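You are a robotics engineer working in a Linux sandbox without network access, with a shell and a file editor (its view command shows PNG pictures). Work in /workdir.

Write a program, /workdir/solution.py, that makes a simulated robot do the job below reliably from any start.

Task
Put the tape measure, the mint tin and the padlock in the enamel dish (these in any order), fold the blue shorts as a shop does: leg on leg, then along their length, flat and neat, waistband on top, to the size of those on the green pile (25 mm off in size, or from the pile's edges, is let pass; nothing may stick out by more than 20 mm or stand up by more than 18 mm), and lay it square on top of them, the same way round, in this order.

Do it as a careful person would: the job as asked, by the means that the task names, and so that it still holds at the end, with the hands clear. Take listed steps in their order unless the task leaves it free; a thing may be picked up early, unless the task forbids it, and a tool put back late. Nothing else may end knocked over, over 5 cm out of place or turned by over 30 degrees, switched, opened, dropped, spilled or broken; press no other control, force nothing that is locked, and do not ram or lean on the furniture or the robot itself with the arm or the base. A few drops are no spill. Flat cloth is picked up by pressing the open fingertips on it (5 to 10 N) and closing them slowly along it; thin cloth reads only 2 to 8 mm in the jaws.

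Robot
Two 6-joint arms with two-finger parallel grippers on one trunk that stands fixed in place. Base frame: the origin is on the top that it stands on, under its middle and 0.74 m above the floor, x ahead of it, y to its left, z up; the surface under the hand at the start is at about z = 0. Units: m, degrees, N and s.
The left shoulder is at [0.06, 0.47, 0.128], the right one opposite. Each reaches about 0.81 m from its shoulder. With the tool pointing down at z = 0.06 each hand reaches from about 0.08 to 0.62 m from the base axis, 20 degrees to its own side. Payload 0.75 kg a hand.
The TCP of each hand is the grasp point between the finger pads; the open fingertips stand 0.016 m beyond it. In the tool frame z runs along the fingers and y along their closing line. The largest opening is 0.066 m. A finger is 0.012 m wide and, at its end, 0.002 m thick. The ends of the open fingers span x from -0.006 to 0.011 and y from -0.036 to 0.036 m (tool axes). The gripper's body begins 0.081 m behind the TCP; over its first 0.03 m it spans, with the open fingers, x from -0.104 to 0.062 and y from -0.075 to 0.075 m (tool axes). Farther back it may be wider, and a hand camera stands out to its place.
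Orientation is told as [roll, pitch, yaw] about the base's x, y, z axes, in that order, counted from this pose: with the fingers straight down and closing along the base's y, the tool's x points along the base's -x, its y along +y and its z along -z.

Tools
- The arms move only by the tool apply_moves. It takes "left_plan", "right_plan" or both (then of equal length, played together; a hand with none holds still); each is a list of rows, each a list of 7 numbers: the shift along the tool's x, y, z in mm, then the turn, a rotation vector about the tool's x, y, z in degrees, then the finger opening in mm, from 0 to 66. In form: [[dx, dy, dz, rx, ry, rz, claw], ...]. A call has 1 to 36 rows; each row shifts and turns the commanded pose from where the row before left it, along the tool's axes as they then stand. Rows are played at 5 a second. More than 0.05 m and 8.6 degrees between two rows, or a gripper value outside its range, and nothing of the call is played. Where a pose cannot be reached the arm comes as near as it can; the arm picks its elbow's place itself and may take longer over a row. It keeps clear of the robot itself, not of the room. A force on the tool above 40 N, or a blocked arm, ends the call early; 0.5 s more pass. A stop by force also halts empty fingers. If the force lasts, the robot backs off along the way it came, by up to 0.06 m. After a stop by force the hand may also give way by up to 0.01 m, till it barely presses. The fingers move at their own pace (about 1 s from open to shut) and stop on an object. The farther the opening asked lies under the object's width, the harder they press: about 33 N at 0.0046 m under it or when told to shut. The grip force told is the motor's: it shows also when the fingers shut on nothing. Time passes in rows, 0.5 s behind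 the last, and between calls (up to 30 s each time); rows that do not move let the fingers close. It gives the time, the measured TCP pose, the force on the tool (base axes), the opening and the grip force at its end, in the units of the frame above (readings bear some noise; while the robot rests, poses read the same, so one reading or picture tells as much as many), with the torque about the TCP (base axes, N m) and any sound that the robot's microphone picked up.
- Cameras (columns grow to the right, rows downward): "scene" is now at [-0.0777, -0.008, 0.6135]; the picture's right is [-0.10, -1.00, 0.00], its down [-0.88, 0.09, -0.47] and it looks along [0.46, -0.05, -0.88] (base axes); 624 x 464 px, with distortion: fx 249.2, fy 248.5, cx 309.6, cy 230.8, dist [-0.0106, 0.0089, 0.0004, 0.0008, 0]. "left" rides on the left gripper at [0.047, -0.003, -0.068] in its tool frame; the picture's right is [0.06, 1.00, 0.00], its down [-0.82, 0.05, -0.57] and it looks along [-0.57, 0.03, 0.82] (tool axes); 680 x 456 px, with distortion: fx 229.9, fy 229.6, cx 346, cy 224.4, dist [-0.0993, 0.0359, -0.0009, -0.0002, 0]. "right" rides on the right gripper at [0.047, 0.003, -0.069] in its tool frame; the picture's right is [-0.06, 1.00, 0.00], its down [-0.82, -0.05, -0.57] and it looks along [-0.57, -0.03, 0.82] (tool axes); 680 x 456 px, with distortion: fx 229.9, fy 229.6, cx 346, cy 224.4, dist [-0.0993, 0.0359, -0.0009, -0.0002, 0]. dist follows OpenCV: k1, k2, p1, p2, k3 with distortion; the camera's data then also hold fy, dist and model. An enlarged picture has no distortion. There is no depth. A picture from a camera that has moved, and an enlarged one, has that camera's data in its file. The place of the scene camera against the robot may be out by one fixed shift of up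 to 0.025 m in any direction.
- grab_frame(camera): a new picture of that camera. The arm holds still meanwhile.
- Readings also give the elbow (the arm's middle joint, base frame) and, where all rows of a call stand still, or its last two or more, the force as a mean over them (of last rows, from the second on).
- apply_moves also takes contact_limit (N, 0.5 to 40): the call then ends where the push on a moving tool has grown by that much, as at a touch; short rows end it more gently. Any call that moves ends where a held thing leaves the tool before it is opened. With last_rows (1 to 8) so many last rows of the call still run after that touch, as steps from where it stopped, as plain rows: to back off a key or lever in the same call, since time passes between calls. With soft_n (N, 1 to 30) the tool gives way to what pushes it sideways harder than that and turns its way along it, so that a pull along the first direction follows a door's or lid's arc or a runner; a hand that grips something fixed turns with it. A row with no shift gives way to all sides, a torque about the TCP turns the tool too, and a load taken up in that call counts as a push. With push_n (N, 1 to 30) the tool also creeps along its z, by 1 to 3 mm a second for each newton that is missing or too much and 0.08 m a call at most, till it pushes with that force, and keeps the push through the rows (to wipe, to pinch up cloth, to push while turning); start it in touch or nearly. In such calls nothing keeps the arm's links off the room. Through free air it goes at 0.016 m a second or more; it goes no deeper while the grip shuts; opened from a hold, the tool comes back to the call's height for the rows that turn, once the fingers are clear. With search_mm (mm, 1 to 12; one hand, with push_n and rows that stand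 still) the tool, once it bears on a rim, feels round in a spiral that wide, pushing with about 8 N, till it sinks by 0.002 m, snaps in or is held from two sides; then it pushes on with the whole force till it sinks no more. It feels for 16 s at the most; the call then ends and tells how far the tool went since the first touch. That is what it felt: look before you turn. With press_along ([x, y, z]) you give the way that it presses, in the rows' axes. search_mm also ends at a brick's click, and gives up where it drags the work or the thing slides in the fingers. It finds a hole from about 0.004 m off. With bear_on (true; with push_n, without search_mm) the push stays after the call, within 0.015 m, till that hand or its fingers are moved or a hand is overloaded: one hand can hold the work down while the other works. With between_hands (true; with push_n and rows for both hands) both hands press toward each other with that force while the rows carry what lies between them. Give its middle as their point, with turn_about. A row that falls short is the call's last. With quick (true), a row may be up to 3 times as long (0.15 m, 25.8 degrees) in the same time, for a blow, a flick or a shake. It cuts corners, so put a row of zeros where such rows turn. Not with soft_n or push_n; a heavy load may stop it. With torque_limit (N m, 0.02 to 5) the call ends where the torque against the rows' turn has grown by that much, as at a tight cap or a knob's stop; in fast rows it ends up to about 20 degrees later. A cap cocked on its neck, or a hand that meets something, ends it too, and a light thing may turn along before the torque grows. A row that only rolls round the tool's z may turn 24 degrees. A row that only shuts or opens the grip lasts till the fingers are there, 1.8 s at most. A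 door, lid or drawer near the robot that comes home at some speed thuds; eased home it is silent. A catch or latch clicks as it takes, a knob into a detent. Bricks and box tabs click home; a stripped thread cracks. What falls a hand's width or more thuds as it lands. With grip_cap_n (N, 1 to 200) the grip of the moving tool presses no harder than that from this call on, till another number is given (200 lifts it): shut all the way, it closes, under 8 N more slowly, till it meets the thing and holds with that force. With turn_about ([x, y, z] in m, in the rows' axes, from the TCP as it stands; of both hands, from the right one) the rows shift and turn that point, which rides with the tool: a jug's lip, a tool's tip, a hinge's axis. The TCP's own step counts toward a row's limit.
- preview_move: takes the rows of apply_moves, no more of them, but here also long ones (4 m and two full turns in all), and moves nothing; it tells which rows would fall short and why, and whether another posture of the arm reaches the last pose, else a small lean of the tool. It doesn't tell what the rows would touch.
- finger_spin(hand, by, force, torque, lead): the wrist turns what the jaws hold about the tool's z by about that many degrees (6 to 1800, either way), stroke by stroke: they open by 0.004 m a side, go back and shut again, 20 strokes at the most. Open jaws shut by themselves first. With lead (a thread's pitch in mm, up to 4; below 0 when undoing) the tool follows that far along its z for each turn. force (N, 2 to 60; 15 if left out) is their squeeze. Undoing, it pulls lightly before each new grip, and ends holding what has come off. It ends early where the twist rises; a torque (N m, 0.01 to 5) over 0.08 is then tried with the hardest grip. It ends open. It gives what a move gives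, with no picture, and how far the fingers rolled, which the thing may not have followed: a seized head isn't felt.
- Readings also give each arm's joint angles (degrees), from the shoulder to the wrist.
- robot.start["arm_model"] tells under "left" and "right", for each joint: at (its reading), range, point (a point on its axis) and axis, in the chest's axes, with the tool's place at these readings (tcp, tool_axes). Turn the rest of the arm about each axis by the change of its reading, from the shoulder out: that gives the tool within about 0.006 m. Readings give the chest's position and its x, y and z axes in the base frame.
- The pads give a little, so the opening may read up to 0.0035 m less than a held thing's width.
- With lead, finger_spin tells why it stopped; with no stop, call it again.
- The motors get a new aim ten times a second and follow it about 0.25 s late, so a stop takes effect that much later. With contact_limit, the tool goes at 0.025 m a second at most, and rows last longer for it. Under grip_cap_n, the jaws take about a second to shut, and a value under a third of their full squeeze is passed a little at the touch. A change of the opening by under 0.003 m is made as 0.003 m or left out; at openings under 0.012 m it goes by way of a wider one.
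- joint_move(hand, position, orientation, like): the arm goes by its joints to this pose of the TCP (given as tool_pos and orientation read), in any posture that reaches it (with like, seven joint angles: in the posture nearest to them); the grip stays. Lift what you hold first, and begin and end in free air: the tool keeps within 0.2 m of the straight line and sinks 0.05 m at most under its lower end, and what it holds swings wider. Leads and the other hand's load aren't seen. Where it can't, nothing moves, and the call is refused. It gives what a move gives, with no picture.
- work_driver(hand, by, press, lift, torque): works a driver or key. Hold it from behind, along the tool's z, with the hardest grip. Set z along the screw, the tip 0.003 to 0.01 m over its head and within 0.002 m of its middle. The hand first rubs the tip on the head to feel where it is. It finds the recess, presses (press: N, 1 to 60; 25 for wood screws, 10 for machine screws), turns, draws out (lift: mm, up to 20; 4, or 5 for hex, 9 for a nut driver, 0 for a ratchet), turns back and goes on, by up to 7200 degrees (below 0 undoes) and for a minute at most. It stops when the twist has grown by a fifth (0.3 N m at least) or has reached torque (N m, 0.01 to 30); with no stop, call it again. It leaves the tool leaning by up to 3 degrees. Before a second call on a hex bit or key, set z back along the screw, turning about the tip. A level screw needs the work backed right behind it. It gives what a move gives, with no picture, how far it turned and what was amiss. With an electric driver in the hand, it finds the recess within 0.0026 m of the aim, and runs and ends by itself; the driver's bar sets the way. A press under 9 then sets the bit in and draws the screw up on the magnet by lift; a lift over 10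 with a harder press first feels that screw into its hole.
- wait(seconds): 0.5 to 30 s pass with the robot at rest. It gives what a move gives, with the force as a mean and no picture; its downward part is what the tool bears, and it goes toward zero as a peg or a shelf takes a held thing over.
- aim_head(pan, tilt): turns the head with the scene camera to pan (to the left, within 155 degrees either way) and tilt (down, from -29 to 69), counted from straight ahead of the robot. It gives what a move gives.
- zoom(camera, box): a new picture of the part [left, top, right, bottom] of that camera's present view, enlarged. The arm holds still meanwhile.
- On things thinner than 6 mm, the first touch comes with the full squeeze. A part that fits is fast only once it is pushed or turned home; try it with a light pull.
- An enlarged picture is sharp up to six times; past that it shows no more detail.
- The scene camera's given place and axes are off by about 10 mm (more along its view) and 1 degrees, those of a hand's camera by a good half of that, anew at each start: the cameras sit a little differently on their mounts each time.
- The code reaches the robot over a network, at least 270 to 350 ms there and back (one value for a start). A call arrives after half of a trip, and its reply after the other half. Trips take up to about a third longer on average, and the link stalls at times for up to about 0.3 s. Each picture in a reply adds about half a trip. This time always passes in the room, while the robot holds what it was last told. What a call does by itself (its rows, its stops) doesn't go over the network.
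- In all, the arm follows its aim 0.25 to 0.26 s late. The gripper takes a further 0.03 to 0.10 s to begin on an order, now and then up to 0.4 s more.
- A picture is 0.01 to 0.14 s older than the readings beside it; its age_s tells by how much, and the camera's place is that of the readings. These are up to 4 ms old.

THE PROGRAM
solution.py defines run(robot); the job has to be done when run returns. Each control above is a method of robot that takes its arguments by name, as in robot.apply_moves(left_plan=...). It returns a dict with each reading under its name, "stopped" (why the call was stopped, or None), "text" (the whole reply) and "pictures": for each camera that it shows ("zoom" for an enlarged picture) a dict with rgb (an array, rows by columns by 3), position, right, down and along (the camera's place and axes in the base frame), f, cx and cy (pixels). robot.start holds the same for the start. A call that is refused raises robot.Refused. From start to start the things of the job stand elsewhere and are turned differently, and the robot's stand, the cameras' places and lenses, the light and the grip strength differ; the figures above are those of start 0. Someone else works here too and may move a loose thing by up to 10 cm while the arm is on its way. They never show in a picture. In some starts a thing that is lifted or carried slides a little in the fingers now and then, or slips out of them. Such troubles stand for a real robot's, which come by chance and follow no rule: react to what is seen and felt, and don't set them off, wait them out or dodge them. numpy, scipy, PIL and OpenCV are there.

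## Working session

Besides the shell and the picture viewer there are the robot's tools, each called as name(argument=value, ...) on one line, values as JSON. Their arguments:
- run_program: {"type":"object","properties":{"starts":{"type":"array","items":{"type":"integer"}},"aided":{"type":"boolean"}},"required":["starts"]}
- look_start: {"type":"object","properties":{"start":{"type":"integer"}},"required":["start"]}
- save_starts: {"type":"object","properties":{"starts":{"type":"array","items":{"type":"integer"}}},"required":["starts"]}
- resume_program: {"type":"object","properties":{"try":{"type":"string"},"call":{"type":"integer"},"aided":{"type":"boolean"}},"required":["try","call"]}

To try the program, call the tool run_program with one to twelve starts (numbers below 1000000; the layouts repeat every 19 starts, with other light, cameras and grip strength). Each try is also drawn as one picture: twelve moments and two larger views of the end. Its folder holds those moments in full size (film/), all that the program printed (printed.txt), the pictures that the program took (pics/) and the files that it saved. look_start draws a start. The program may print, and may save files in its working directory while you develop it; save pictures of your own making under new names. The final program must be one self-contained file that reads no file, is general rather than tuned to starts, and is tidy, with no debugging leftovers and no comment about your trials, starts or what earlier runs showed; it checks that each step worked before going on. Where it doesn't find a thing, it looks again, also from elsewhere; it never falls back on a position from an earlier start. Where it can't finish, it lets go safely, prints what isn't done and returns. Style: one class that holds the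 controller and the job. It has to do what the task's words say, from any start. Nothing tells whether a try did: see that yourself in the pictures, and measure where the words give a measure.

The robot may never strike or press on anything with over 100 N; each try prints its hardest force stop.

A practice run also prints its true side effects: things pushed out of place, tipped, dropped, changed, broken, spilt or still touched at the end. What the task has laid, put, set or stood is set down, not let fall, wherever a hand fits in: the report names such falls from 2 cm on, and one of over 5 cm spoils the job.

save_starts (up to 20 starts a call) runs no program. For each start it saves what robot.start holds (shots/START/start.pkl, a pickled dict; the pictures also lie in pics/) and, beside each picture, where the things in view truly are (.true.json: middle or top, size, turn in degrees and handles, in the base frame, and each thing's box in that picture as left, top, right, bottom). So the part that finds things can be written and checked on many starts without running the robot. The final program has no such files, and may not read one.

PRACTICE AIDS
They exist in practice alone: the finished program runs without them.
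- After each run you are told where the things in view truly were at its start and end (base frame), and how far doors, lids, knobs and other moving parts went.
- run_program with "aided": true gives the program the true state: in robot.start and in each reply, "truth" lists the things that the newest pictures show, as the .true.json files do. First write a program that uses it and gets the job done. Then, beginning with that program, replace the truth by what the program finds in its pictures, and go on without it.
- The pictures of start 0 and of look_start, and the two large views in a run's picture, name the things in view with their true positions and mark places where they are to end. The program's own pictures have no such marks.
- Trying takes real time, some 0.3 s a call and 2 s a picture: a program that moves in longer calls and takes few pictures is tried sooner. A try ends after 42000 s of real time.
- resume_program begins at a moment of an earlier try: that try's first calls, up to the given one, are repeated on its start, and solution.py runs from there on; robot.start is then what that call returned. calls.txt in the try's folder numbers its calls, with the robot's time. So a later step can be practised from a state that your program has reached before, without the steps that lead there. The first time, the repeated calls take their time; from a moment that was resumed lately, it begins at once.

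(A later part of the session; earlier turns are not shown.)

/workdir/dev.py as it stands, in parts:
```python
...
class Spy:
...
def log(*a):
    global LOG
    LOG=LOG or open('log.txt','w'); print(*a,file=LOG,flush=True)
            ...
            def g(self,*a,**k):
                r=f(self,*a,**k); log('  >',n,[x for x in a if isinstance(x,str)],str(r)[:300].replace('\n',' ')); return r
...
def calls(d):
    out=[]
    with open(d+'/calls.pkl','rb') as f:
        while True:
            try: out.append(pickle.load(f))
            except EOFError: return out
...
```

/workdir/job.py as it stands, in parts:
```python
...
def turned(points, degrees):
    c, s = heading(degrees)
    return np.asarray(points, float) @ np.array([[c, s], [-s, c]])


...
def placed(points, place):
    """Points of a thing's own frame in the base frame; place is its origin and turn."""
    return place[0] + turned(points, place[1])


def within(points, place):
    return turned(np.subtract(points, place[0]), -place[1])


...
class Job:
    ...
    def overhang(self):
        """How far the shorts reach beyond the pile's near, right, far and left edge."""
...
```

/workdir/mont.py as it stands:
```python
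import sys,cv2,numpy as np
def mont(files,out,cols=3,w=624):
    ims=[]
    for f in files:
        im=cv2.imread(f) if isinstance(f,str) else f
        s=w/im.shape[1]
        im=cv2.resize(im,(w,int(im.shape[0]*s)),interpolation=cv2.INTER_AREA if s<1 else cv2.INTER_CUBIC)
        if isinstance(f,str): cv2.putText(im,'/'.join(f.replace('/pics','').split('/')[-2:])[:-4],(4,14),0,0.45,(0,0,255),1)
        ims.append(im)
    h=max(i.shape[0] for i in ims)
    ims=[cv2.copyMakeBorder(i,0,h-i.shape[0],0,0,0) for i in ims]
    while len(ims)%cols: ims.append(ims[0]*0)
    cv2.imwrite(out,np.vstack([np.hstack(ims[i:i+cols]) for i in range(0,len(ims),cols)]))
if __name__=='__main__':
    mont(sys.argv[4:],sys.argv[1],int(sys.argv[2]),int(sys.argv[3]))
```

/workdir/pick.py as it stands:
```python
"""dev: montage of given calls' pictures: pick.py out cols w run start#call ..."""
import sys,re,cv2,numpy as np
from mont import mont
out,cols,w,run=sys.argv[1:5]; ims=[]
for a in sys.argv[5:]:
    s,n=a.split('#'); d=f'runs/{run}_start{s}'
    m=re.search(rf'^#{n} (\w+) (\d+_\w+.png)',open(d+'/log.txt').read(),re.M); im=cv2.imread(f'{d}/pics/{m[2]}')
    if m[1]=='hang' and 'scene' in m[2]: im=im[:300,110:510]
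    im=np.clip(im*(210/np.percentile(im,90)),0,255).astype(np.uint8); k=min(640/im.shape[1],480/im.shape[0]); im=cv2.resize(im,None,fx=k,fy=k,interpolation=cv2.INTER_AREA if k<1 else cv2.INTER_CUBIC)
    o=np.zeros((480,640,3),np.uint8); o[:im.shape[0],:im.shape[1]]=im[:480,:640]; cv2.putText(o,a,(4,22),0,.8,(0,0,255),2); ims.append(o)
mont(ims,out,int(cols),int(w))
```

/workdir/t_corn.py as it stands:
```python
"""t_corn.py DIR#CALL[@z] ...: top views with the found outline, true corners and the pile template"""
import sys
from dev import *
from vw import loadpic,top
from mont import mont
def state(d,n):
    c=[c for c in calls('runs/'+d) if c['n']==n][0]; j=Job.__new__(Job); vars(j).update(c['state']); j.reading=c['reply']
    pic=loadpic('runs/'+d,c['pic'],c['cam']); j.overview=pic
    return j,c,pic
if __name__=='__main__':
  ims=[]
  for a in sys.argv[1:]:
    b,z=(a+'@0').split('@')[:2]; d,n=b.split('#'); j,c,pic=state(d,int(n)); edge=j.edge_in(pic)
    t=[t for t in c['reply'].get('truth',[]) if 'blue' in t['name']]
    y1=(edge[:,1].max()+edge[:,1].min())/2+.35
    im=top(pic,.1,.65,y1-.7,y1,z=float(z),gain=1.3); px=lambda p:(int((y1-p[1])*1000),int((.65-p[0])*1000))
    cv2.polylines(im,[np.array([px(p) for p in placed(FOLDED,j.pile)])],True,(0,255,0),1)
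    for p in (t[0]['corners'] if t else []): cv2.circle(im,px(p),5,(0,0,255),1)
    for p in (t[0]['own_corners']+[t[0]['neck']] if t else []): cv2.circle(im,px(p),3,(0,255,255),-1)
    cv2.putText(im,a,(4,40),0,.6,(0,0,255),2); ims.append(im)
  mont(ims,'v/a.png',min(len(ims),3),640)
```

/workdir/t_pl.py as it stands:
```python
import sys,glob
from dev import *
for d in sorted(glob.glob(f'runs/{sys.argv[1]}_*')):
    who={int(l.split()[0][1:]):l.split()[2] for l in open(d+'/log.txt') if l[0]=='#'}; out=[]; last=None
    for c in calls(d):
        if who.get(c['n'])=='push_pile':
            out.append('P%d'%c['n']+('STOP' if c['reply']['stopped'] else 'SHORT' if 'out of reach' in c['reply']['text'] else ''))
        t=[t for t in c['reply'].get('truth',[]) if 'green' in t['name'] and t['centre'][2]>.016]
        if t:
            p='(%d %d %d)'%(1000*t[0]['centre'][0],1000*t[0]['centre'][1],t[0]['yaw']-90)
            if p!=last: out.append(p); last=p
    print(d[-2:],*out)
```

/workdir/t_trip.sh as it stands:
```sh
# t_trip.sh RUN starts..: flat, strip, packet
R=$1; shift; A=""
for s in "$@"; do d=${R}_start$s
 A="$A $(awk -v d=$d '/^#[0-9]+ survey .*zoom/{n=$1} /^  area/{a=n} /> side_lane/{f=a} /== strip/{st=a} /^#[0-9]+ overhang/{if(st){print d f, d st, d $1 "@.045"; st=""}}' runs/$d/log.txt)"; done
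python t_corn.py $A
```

View /workdir/v/b.png

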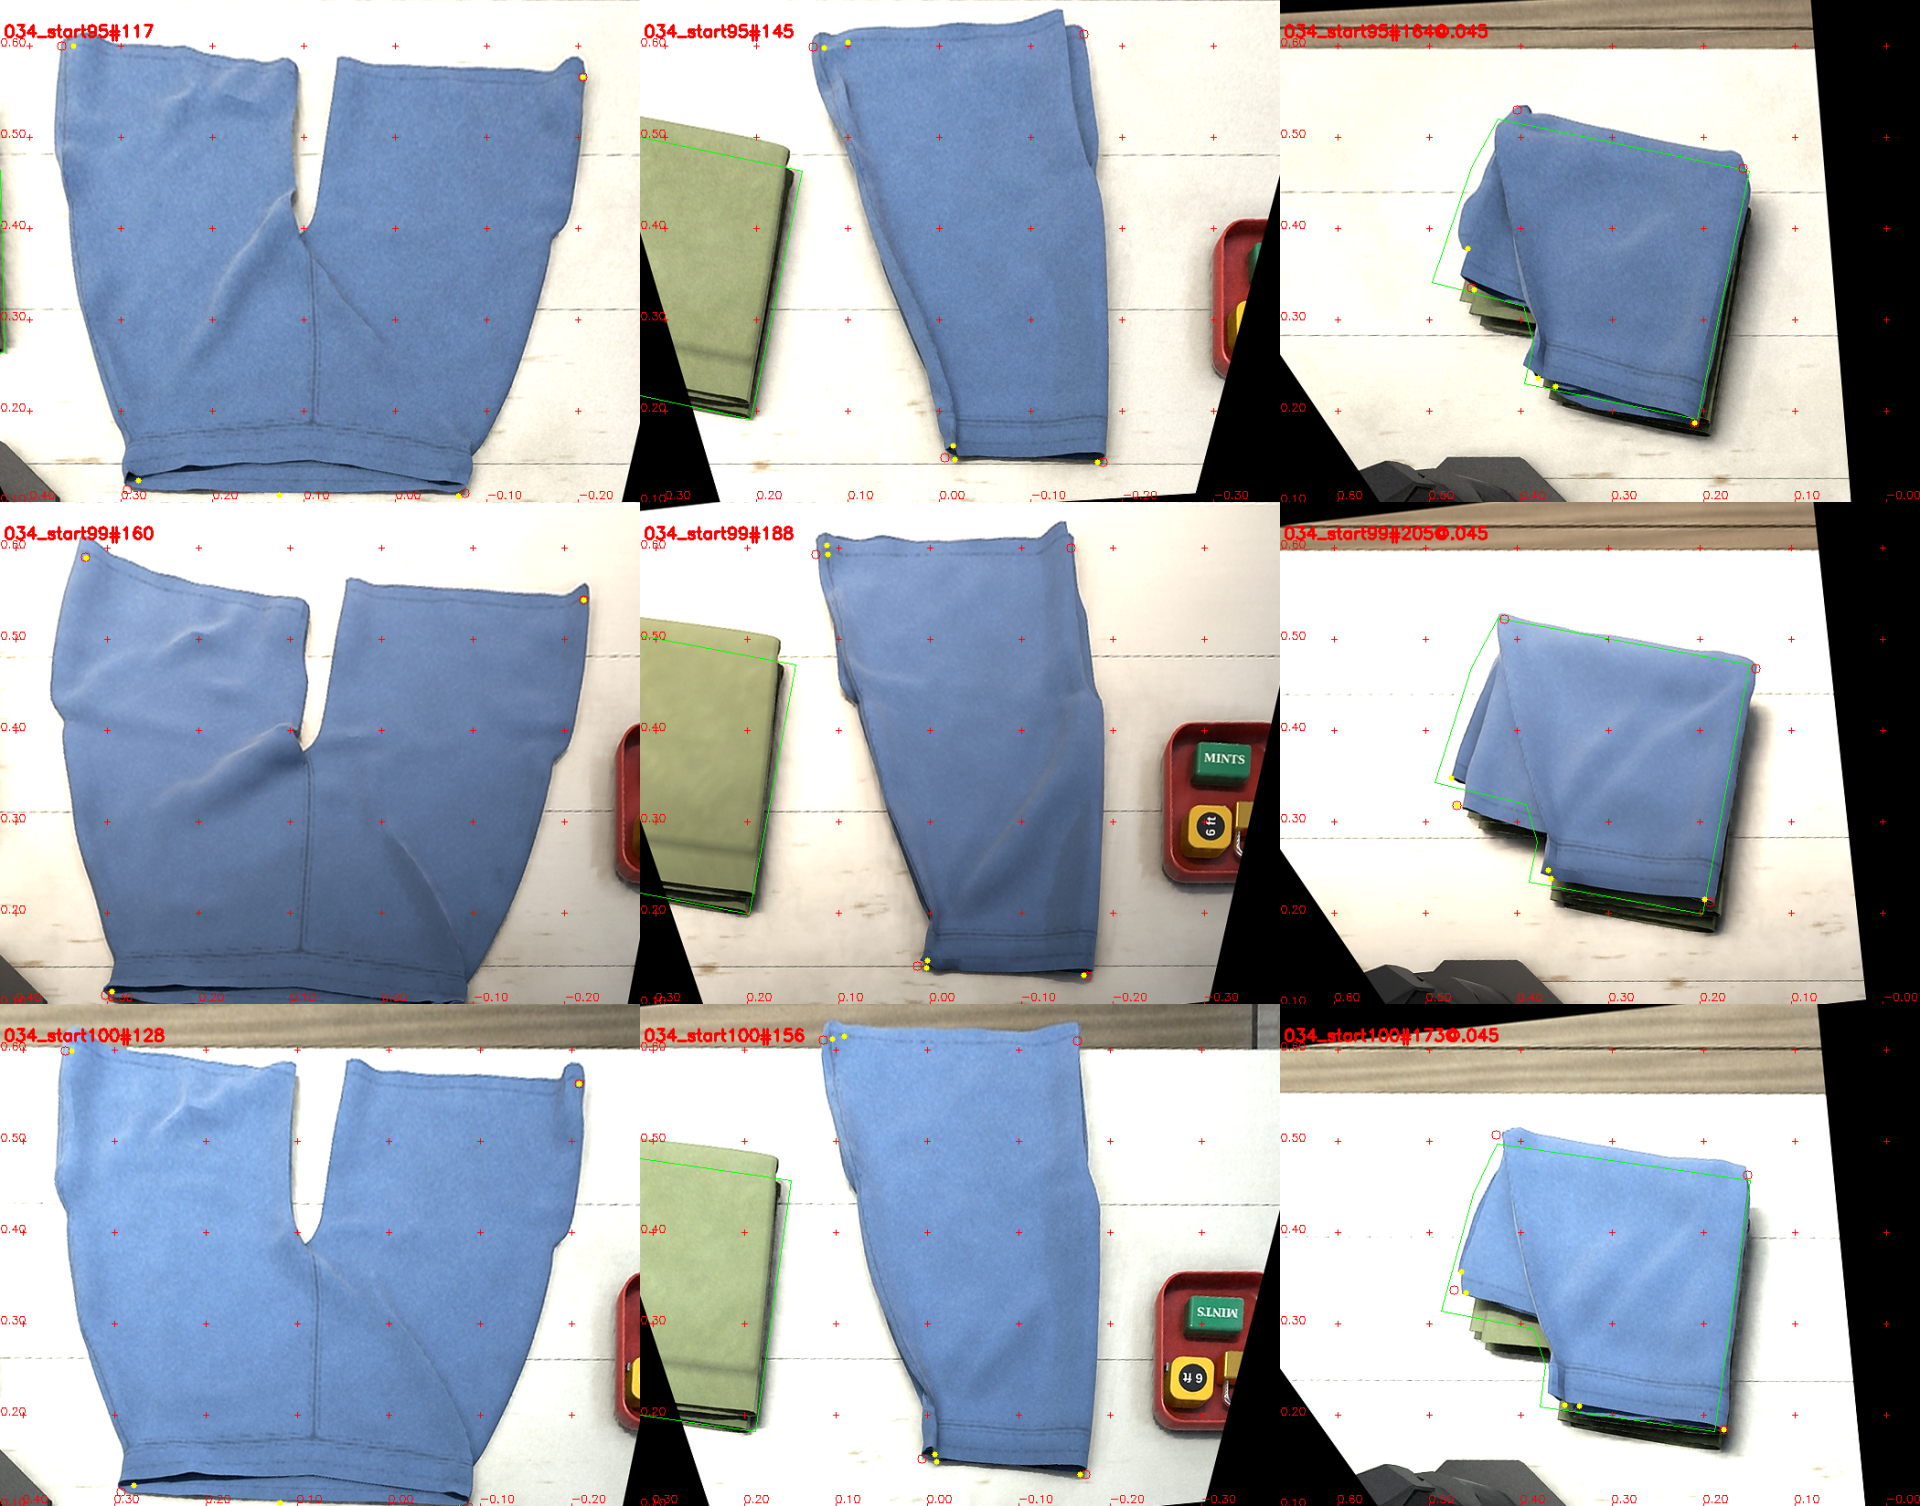

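View /workdir/v/a.png

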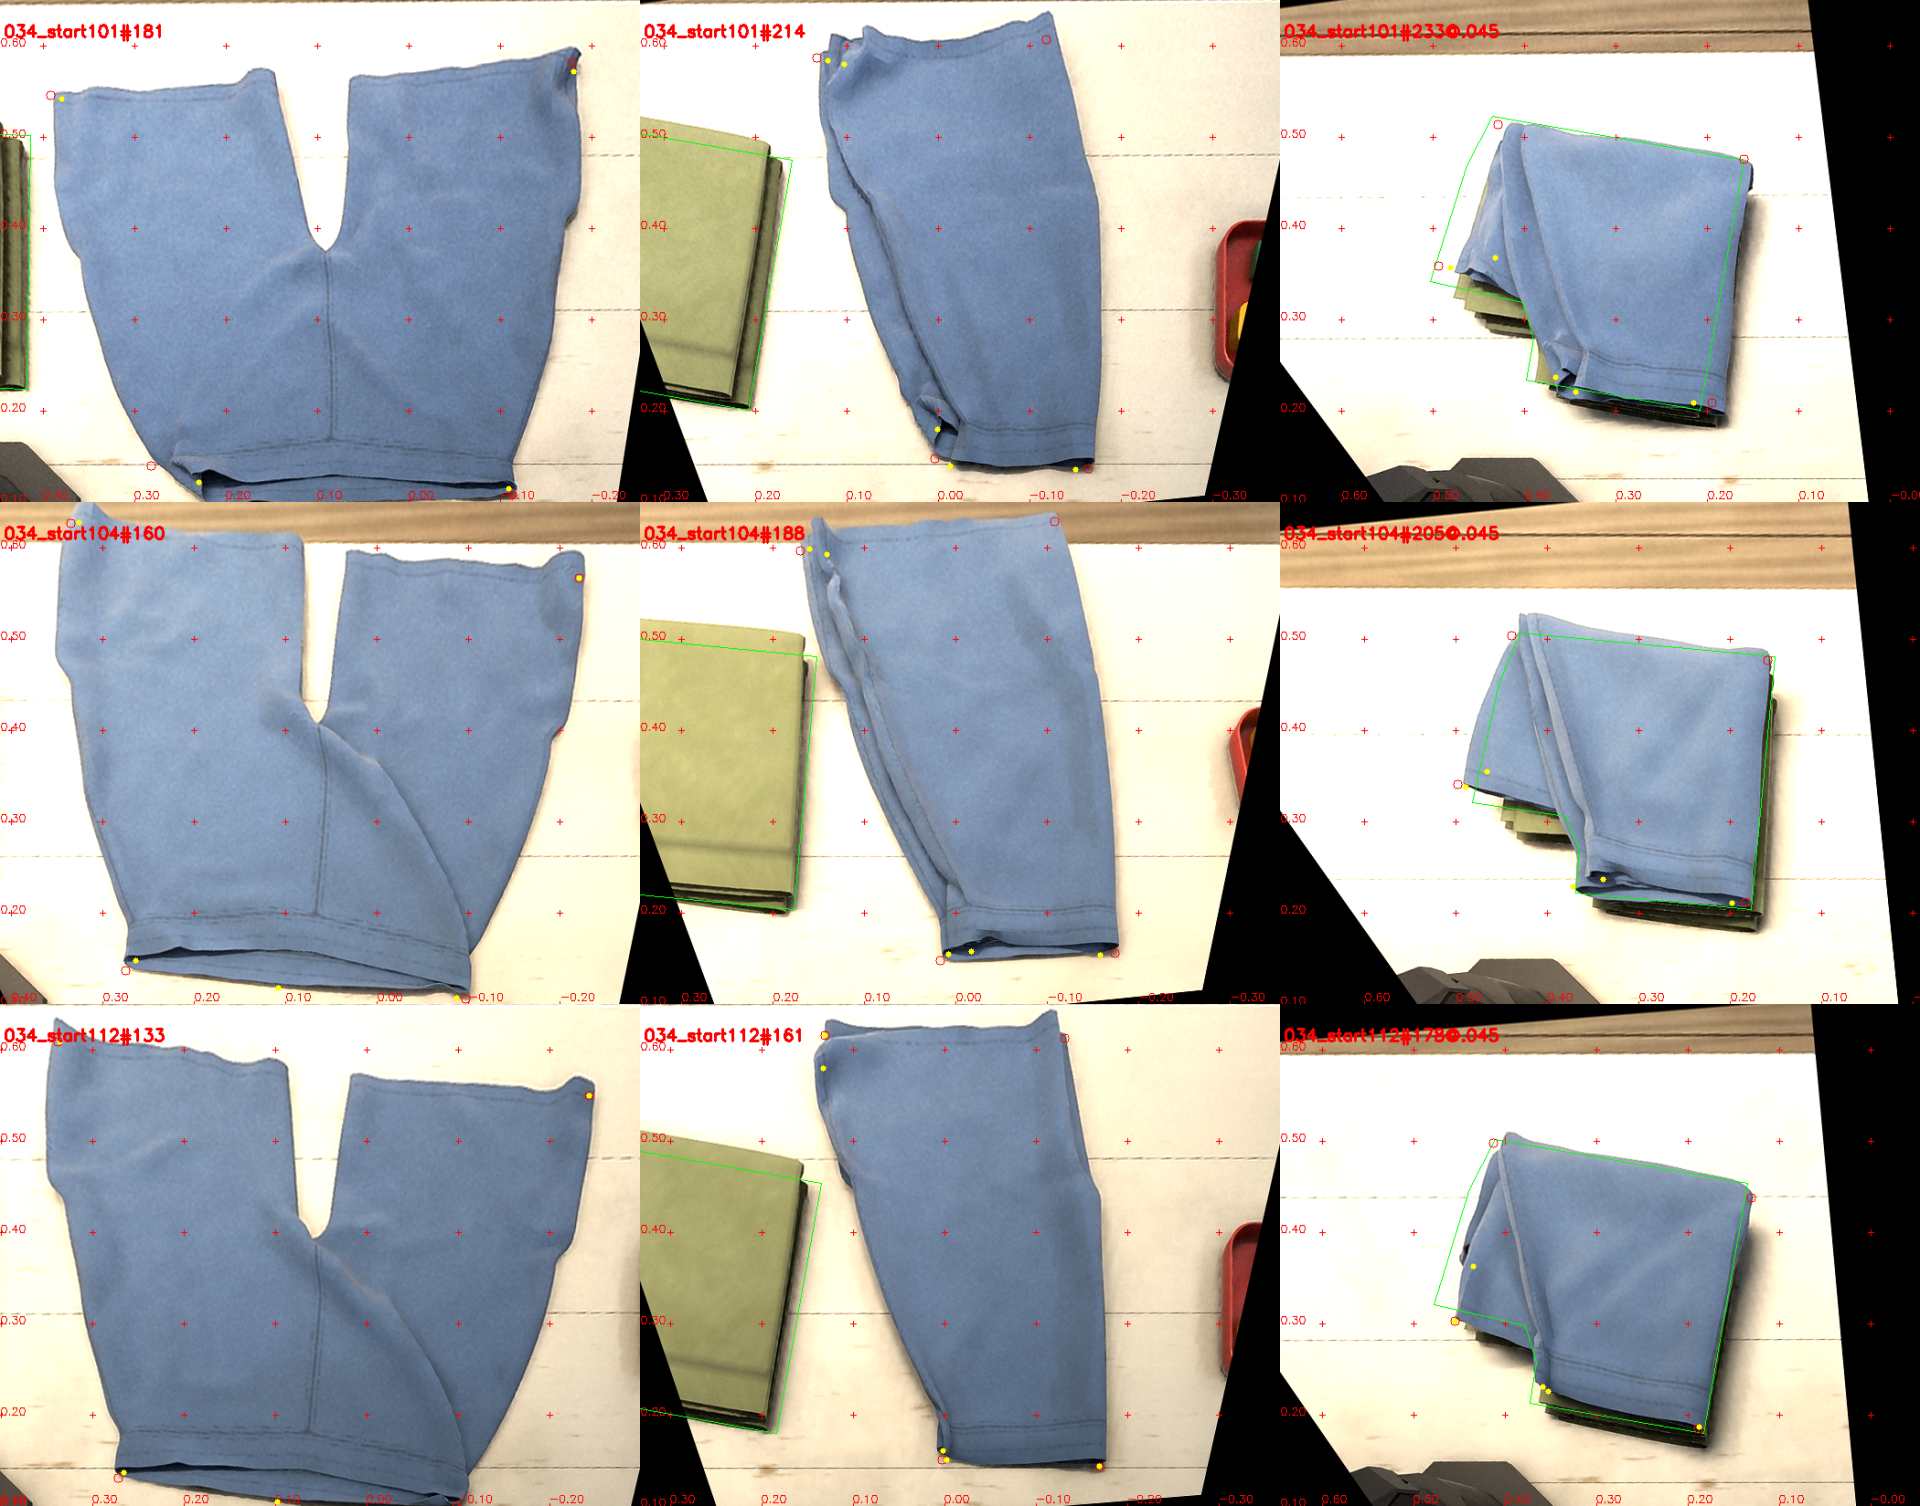

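```bash
cd /workdir && export OMP_NUM_THREADS=1; cat > t_meas.py <<'EOF'
import sys,glob,re
from dev import *
for d in sorted(sum([glob.glob(f'runs/{a}_*') for a in sys.argv[1:]],[])):
    L=open(d+'/log.txt').read(); C={c['n']:c for c in calls(d)}
    for m in re.finditer(r'#(\d+) overhang.*\n(.*)',L):
        c=C[int(m[1])]; T=c['reply'].get('truth')
        if not T: continue
        b=[t for t in T if 'blue' in t['name']][0]; g=max([t for t in T if 'green' in t['name']],key=lambda t:t['centre'][2])
        if len(sys.argv)==2 and d.endswith('99'): print(b,g)
        P=(np.array(g['centre'][:2])-turned((.139,.1585),g['yaw']-90),g['yaw']-90); f=lambda p:(1000*within(np.array(p)[...,:2],P)).round().astype(int).tolist()
        e=c['state']['pile']; lo=np.array(f(b['corners']+b['own_corners']))
        print(d[5:8],d[14:],'top',b['top_z'],'size',b.get('size'),'box',lo.min(0),lo.max(0)-(278,317),'own',f(b['own_corners']),'mid',f(b['centre']),'est',f(placed((.139,.1585),e))-np.array([139,158]),round(e[1]-P[1]),m[2][11:])
EOF
python t_meas.py 034; python t_meas.py 033 032; grep -B12 -m1 "setback an arm" runs/034_start98/log.txt | cut -c1-200;  grep -B6 -m1 "setback an arm" runs/034_start108/log.txt | cut -c1-200; python - <<'EOF'
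from dev import *
import glob
for d in sorted(glob.glob('runs/034_*')):
    for c in calls(d):
        t=c['reply']['text']
        if c['reply'].get('stopped') or 'out of reach' in t: print(d[14:],c['n'],c['reply'].get('stopped'),[l[:260] for l in t.split('\n') if 'reach' in l])
EOF
```

```text
034 100 top 0.064 size None box [-2 -2] [ 15 -10] own [[140, 301], [118, 294], [7, 158], [7, 174]] mid [165, 128] est [0 3] -2  [ 0.0001  0.0092  0.018  -0.015 ]
034 101 top 0.066 size None box [ -4 -27] [  1 -23] own [[126, 234], [106, 281], [8, 147], [-4, 122]] mid [156, 111] est [ -1 -15] 0  [ 0.0098  0.0242  0.0006 -0.0277]
034 104 top 0.069 size None box [5 3] [ 1 15] own [[128, 301], [109, 323], [9, 199], [19, 166]] mid [162, 141] est [ 1 -1] -1  [ 0.0013 -0.0022  0.0196  0.0083]
034 112 top 0.071 size None box [  2 -15] [ -7 -36] own [[134, 271], [72, 281], [18, 174], [14, 167]] mid [154, 123] est [-3 -7] 0  [-0.0064  0.0053  0.0065 -0.0243]
034 95 top 0.07 size None box [-10   4] [ 16 -32] own [[135, 285], [92, 270], [3, 164], [9, 184]] mid [161, 126] est [-1  1] -2  [ 0.0096  0.0038  0.0174 -0.0189]
{'name': 'blue shorts', 'centre': [0.377, 0.292, 0.042], 'corners': [[0.468, 0.139, 0.047], [0.522, 0.414, 0.043], [0.318, 0.466, 0.039], [0.212, 0.189, 0.041]], 'top_z': 0.067, 'own_corners': [[0.348, 0.472, 0.034], [0.318, 0.466, 0.039], [0.247, 0.366, 0.043], [0.238, 0.363, 0.048]], 'lies_open': 0.31, 'neck': [0.215, 0.195, 0.034]} {'name': 'folded green shorts', 'centre': [0.363, 0.327, 0.024], 'size': [0.317, 0.278, 0.016], 'yaw': 83.0, 'tilt': 0, 'foot_top_z': [0.016, 0.032]}
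034 99 top 0.067 size None box [  6 -15] [  8 -16] own [[106, 301], [77, 291], [19, 183], [11, 179]] mid [157, 125] est [1 1] -4  [-0.01    0.0075  0.005  -0.0205]
033 76 top 0.073 size None box [ 0 -3] [ -2 -11] own [[110, 284], [86, 295], [0, 168], [2, 177]] mid [150, 130] est [-3 -2] 0  [ 0.0046 -0.0006  0.0107 -0.0148]
033 79 top 0.064 size None box [-2 -2] [  4 -28] own [[77, 268], [82, 275], [-2, 179], [9, 160]] mid [155, 126] est [-1  1] -2  [ 0.005   0.0054  0.0091 -0.0269]
033 79 top 0.064 size None box [-2 -3] [  3 -28] own [[77, 268], [82, 275], [-2, 178], [9, 159]] mid [155, 126] est [-1  1] -2  0.0046  0.0065  0.0092 -0.0269]
033 86 top 0.084 size None box [-7  0] [10 14] own [[104, 331], [114, 290], [17, 171], [77, 181]] mid [154, 141] est [0 0] -3  [-0.003   0.0024  0.0043  0.0065]
  area 0.48 flat 0.255 strip 0.011
== strip (array([ 0.1387, -0.1884]), 0.11898590802104145) 0.011 pile (array([0.1997, 0.1789]), -2.646566369634419)
#145 268.2|2740 pinch l p=[0.404 0.073 0.022] e=[1. 3. 1.] F=[0.4, 1.2, 12.0] w=40.7 
#145 268.2|2740 pinch r p=[ 0.398 -0.181  0.02 ] e=[ 2. -1. -1.] F=[-0.2, 0.4, 3.7] w=38.6 
#146 270.3|2859 pinch l p=[0.404 0.064 0.024] e=[1. 7. 3.] F=[-2.8, 4.4, 7.3] w=3.2 
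#146 270.3|2859 pinch r p=[ 0.398 -0.171  0.016] e=[ 1. -4. -5.] F=[-3.0, -3.7, 6.4] w=4.2 
#147 273.9|3037 carry l p=[0.328 0.076 0.319] e=[  3.  -1. -20.] F=[0.8, 0.2, -2.7] w=3.2 
#147 273.9|3037 carry r p=[ 0.322 -0.17   0.331] e=[  4.   2. -14.] F=[1.0, 0.4, -3.5] w=2.1 
#148 snap 176_zoom.png ([[0.38, 0.096, 0.122], [0.341, 0.083, 0.092], [0.317, -0.037, 0.074], [0.253, -0.034, 0.069]], [0.31, -0.187, 0.082], 0.13, 0.329)
#149 278.0|3218 carry l p=[0.215 0.43  0.345] e=[  6. -12.  -1.] F=[-1.0, -3.3, -3.6] w=3.2 
#149 278.0|3218 carry r p=[0.198 0.184 0.325] e=[ -0.   1. -15.] F=[-2.0, -8.1, -4.7] w=2.1 
#150 snap 179_zoom.png ([[0.259, 0.476, 0.159], [0.232, 0.464, 0.128], [0.204, 0.352, 0.083], [0.141, 0.356, 0.081]], [0.197, 0.2, 0.07], 0.12, 0.335)
  setback an arm fell short
#147 265.3|2981 carry l p=[0.317 0.106 0.321] e=[  6.  -0. -18.] F=[0.2, -1.0, -3.4] w=3.4 
#147 265.3|2981 carry r p=[ 0.34  -0.139  0.331] e=[  1.   5. -14.] F=[-1.8, 0.4, -2.1] w=4.2 
#148 snap 175_zoom.png ([[0.346, 0.135, 0.129], [0.295, 0.135, 0.123], [0.316, 0.023, 0.087], [0.265, 0.025, 0.096]], [0.325, -0.138, 0.088], 0.13, 0.327)
#149 269.1|3169 carry l p=[0.193 0.401 0.344] e=[ 16. -41.  -1.] F=[-0.6, -2.3, -3.2] w=3.4 
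#149 269.1|3169 carry r p=[0.177 0.157 0.324] e=[ 13. -25. -17.] F=[-1.2, -7.0, -4.5] w=3.8 
#150 snap 178_zoom.png ([[0.236, 0.449, 0.155], [0.191, 0.459, 0.147], [0.177, 0.355, 0.095], [0.118, 0.36, 0.108]], [0.158, 0.194, 0.076], 0.13, 0.346)
  setback an arm fell short
100 101 None ["left hand out of reach, approached as far as the arm can: row 1 (row 1: the arm can't take that pose from this posture; short by 0.0 m and 3.0 degrees)"]
100 121 None ["left hand out of reach, approached as far as the arm can: row 1 (row 1: the arm can't take that pose from this posture; short by 0.0 m and 3.0 degrees)"]
101 204 stopped in row 2 (left hand): the force on the tool passed its limit at 41 N (the readings are from after the stop); the commanded pose is now the measured one []
103 85 None ["right hand out of reach, approached as far as the arm can: row 1 (row 1: the arm can't take that pose from this posture; short by 0.0 m and 3.0 degrees)"]
103 169 None ["right hand out of reach, approached as far as the arm can: row 1 (row 1: the arm can't take that pose from this posture; short by 0.0 m and 4.0 degrees)"]
103 171 stopped in row 3 (right hand): the held thing left the tool; the commanded pose is now the measured one []
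103 200 None ["right hand out of reach, approached as far as the arm can: row 1 (row 1: the arm can't take that pose from this posture; short by 0.0 m and 4.0 degrees)"]
104 48 stopped in row 8 (right hand): the held thing left the tool; the commanded pose is now the measured one []
104 62 stopped in row 8 (right hand): the held thing left the tool; the commanded pose is now the measured one []
106 200 stopped in row 4 (right hand): the held thing left the tool; the commanded pose is now the measured one []
108 149 None ['left hand out of reach, approached as far as the arm can: row 12 (row 12: joint 5 at its end (1 is at the shoulder); short by 0.015 m and 0.0 degrees)']
108 165 stopped in row 4 (left hand): the held thing left the tool; the commanded pose is now the measured one []
108 226 stopped in row 5 (left hand): the held thing left the tool; the commanded pose is now the measured one []
108 238 stopped in row 6 (left hand): the force on the tool passed its limit at 45 N (the readings are from after the stop); the commanded pose is now the measured one []
108 243 stopped in row 5 (left hand): the force on the tool passed its limit at 52 N (the readings are from after the stop); the commanded pose is now the measured one []
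108 248 stopped in row 5 (left hand): the force on the tool passed its limit at 50 N (the readings are from after the stop); the commanded pose is now the measured one []
108 253 stopped in row 5 (left hand): the force on the tool passed its limit at 52 N (the readings are from after the stop); the commanded pose is now the measured one []
108 258 stopped in row 5 (left hand): the force on the tool passed its limit at 48 N (the readings are from after the stop); the commanded pose is now the measured one []
108 263 stopped in row 5 (left hand): the force on the tool passed its limit at 48 N (the readings are from after the stop); the commanded pose is now the measured one []
108 268 stopped in row 5 (left hand): the force on the tool passed its limit at 48 N (the readings are from after the stop); the commanded pose is now the measured one []
108 273 stopped in row 5 (left hand): the force on the tool passed its limit at 56 N (the readings are from after the stop); the commanded pose is now the measured one []
108 278 stopped in row 5 (left hand): the force on the tool passed its limit at 47 N (the readings are from after the stop); the commanded pose is now the measured one []
108 283 stopped in row 5 (left hand): the force on the tool passed its limit at 48 N (the readings are from after the stop); the commanded pose is now the measured one []
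108 288 stopped in row 5 (left hand): the force on the tool passed its limit at 47 N (the readings are from after the stop); the commanded pose is now the measured one []
108 293 stopped in row 5 (left hand): the force on the tool passed its limit at 49 N (the readings are from after the stop); the commanded pose is now the measured one []
98 149 None ['left hand out of reach, approached as far as the arm can: row 13 (row 13: joint 5 at its end (1 is at the shoulder); short by 0.015 m and 1.0 degrees)']
99 156 stopped in row 33 (left hand): the force on the tool passed its limit at 42 N (the readings are from after the stop); the commanded pose is now the measured one []
```

```bash
cd /workdir && export OMP_NUM_THREADS=1; python t_pl.py 034 | cut -c1-520; sed -n '/^#197/,/^#213/p' runs/034_start101/log.txt | cut -c1-170; sed -n '/^#152/,/^#158/p' runs/034_start99/log.txt | cut -c1-150; sed -n '/^#236/,/^#243/p' runs/034_start108/log.txt | cut -c1-170; tail -8 runs/034_start96/log.txt | cut -c1-100; python pick.py v/a.png 3 640 034 96#71 96#72 108#236 108#292 101#202 101#207
```

```text
00 (335 604 8) P145 P146 (339 440 15) P150 P151 (341 322 -6) P186 P187 (359 433 5) P191 P192 (352 599 3)
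01 (372 485 7) P75 P76 (370 594 -2) P198 (370 596 -2) P199 (351 484 13) P203 P204STOP (351 484 12) P208 (351 485 12) P209 (368 355 -10) P246 P247 (376 487 -1)
03 (354 567 -6) P106 P107 (360 596 1) P226 P227 (351 557 -8)
04 (361 594 -2) P177 P178 (353 432 24) P182 P183 (356 323 -4) P218 P219 (374 593 -3)
06 (355 506 3) P72 P73 (366 590 -1) P211 P212 (353 503 -2)
08 (335 487 18) P72 P73 (322 585 0) P133 P134 (316 385 12) P138 P139 (312 325 -2) P157 P158 (367 409 -31) P170 P171 (403 639 0) P237 P238STOP (401 630 3) (401 626 3) P242 P243STOP (401 625 3) P247 P248STOP (401 624 3) P252 P253STOP P257 P258STOP P262 P263STOP P267 P268STOP P272 P273STOP P277 P278STOP P282 P283STOP P287 P288STOP P292 P293STOP
12 (331 466 11) P75 P76 (343 591 -3) P150 P151 (332 426 21) P155 P156 (348 322 -10) P191 P192 (342 464 12)
95 (416 495 17) P75 P76 (399 590 3) P134 P135 (393 512 2) P139 P140 (360 332 -10) P177 P178 (394 374 -33) P182 P183 (424 492 13)
96 (350 453 18)
97 (366 449 11) P72 P73 (361 583 -1) P226 P227 (354 461 15)
98 (343 540 12) P75 P76 (348 591 2) P133 P134 (340 414 21) P138 P139 (347 331 -1) P157 P158 (364 425 -15) P173 P174 (377 585 -4) P229 P230 (361 481 -1) P234 P235 (352 545 14)
99 (396 553 -13) P85 P86 (404 590 0) P155 P156STOP P177 P178 (388 469 1) P182 P183 (363 327 -7) P218 P219 (369 432 7) P223 P224 (389 544 -16)
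#197 <lambda> 229_zoom.png ([[0.58, 0.102, 0.029], [0.584, 0.12, 0.005], [0.18, 0.0, 0.011], [0.14, -0.014, 0.015]], [0.136, -0.151, 0.003], 0.48, 0.038)
  > plan_push [] Push(spot=array([0.1381, 0.3084]), square=-97, skew=-6, length=0.111)
#198 396.6|5503 push_pile l p=[0.371 0.76  0.04 ] e=[ 0.  5. 17.] F=[-6.1, -0.1, 24.5] w=64.9 
#199 399.9|5515 push_pile l p=[0.313 0.646 0.044] e=[ 1. -8. -1.] F=[0.2, -3.6, 3.8] w=65.9 
#200 401.4|5520 park l p=[0.309 0.65  0.118] e=[ -2.  -4. -12.] F=[0.8, -0.6, -2.2] w=65.9 
#202 <lambda> 234_zoom.png ([[0.58, 0.102, 0.029], [0.584, 0.12, 0.005], [0.18, 0.0, 0.011], [0.14, -0.014, 0.015]], [0.136, -0.151, 0.003], 0.48, 0.038)
  > plan_push [] Push(spot=array([0.1775, 0.3035]), square=-97, skew=6, length=0.135)
#203 410.6|5543 push_pile l p=[0.351 0.652 0.042] e=[-1.  5. 19.] F=[-13.8, -1.6, 33.5] w=63.8 
#204 411.8|5548 push_pile l p=[0.35  0.65  0.042] e=[-78. 143.  -3.] F=[-1.9, -2.1, 2.4] w=65.9 stopped in row 2 (left hand): the force on the tool passed its limit at 41
#205 413.3|5554 park l p=[0.35  0.65  0.122] e=[-0. -0. -8.] F=[-0.4, 0.4, -2.1] w=65.9 
#207 <lambda> 240_zoom.png ([[0.58, 0.102, 0.029], [0.584, 0.12, 0.005], [0.18, 0.0, 0.011], [0.14, -0.014, 0.015]], [0.136, -0.151, 0.003], 0.48, 0.038)
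  > plan_push [] Push(spot=array([0.1775, 0.3035]), square=-97, skew=6, length=0.135)
#208 422.7|5574 push_pile l p=[0.347 0.653 0.04 ] e=[-3.  5. 17.] F=[-11.5, 0.5, 31.4] w=64.0 
#209 426.2|5587 push_pile l p=[0.426 0.507 0.044] e=[-2. -2. -1.] F=[-3.4, -1.2, 6.8] w=65.7 
#210 427.6|5592 park l p=[0.426 0.508 0.115] e=[ -1.  -0. -15.] F=[-0.6, 0.5, -1.7] w=65.9 
#212 <lambda> 245_zoom.png ([[0.58, 0.102, 0.029], [0.584, 0.12, 0.005], [0.18, 0.0, 0.011], [0.14, -0.014, 0.015]], [0.136, -0.151, 0.003], 0.48, 0.038)
#213 survey 246_scene.png ([[0.58, 0.102, 0.029], [0.584, 0.12, 0.005], [0.18, 0.0, 0.011], [0.14, -0.014, 0.015]], [0.136, -0.151, 0.003], 0.48, 0.038)
#236 <lambda> 271_zoom.png ([[0.622, -0.231, -0.005], [0.629, 0.3, -0.061], [0.197, 0.223, 0.011], [0.199, -0.106, 0.021]], [0.183, 0.044, 0.017], 0.86, 0.037)
  > plan_push [] Push(spot=array([0.1775, 0.3035]), square=-97, skew=-6, length=0.21900000000000003)
#237 482.1|7746 push_pile l p=[0.444 0.818 0.018] e=[-2.  2. -5.] F=[0.6, 0.3, 0.7] w=66.1 
#238 484.0|7750 push_pile l p=[0.429 0.79  0.012] e=[ 21. 180. -33.] F=[-4.2, -4.2, -0.1] w=66.1 stopped in row 6 (left hand): the force on the tool passed its limit at 4
#239 485.5|7754 park l p=[0.43  0.79  0.116] e=[  0.   0. -14.] F=[0.0, -0.4, -2.4] w=66.1 
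#241 <lambda> 276_zoom.png ([[0.622, -0.231, -0.005], [0.629, 0.3, -0.061], [0.197, 0.223, 0.011], [0.199, -0.106, 0.021]], [0.183, 0.044, 0.017], 0.86, 0.037)
  > plan_push [] Push(spot=array([0.1775, 0.3035]), square=-97, skew=-6, length=0.21900000000000003)
#242 494.3|7773 push_pile l p=[0.442 0.807 0.018] e=[-2.  2. -5.] F=[0.2, 0.1, 1.8] w=66.1 
#243 496.1|7776 push_pile l p=[0.428 0.79  0.01 ] e=[ 19. 192. -35.] F=[-3.8, -3.5, -0.2] w=66.1 stopped in row 5 (left hand): the force on the tool passed its limit at 5
#67 locate 081_zoom.png 
#68 locate 082_zoom.png 
#69 inspect_dish 083_zoom.png 
#70 <lambda> 084_zoom.png 
#71 <lambda> 085_scene.png 
  setback the green pile was not found
#72 94.4|245 park l p=[0.219 0.659 0.236] e=[-1. -1. -4.] F=[0.3, 0.7, -0.5] w=36.0 
#72 94.4|245 park r p=[ 0.3   -0.519  0.292] e=[ 0.  1. -8.] F=[0.1, 0.7, -1.2] w=53.8 Traceback (most recent call last):
  File "/workdir/pick.py", line 7, in <module>
    m=re.search(rf'^#{n} (\w+) (\d+_\w+.png)',open(d+'/log.txt').read(),re.M); im=cv2.imread(f'{d}/pics/{m[2]}')
                                                                                                         ~^^^
TypeError: 'NoneType' object is not subscriptable
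```

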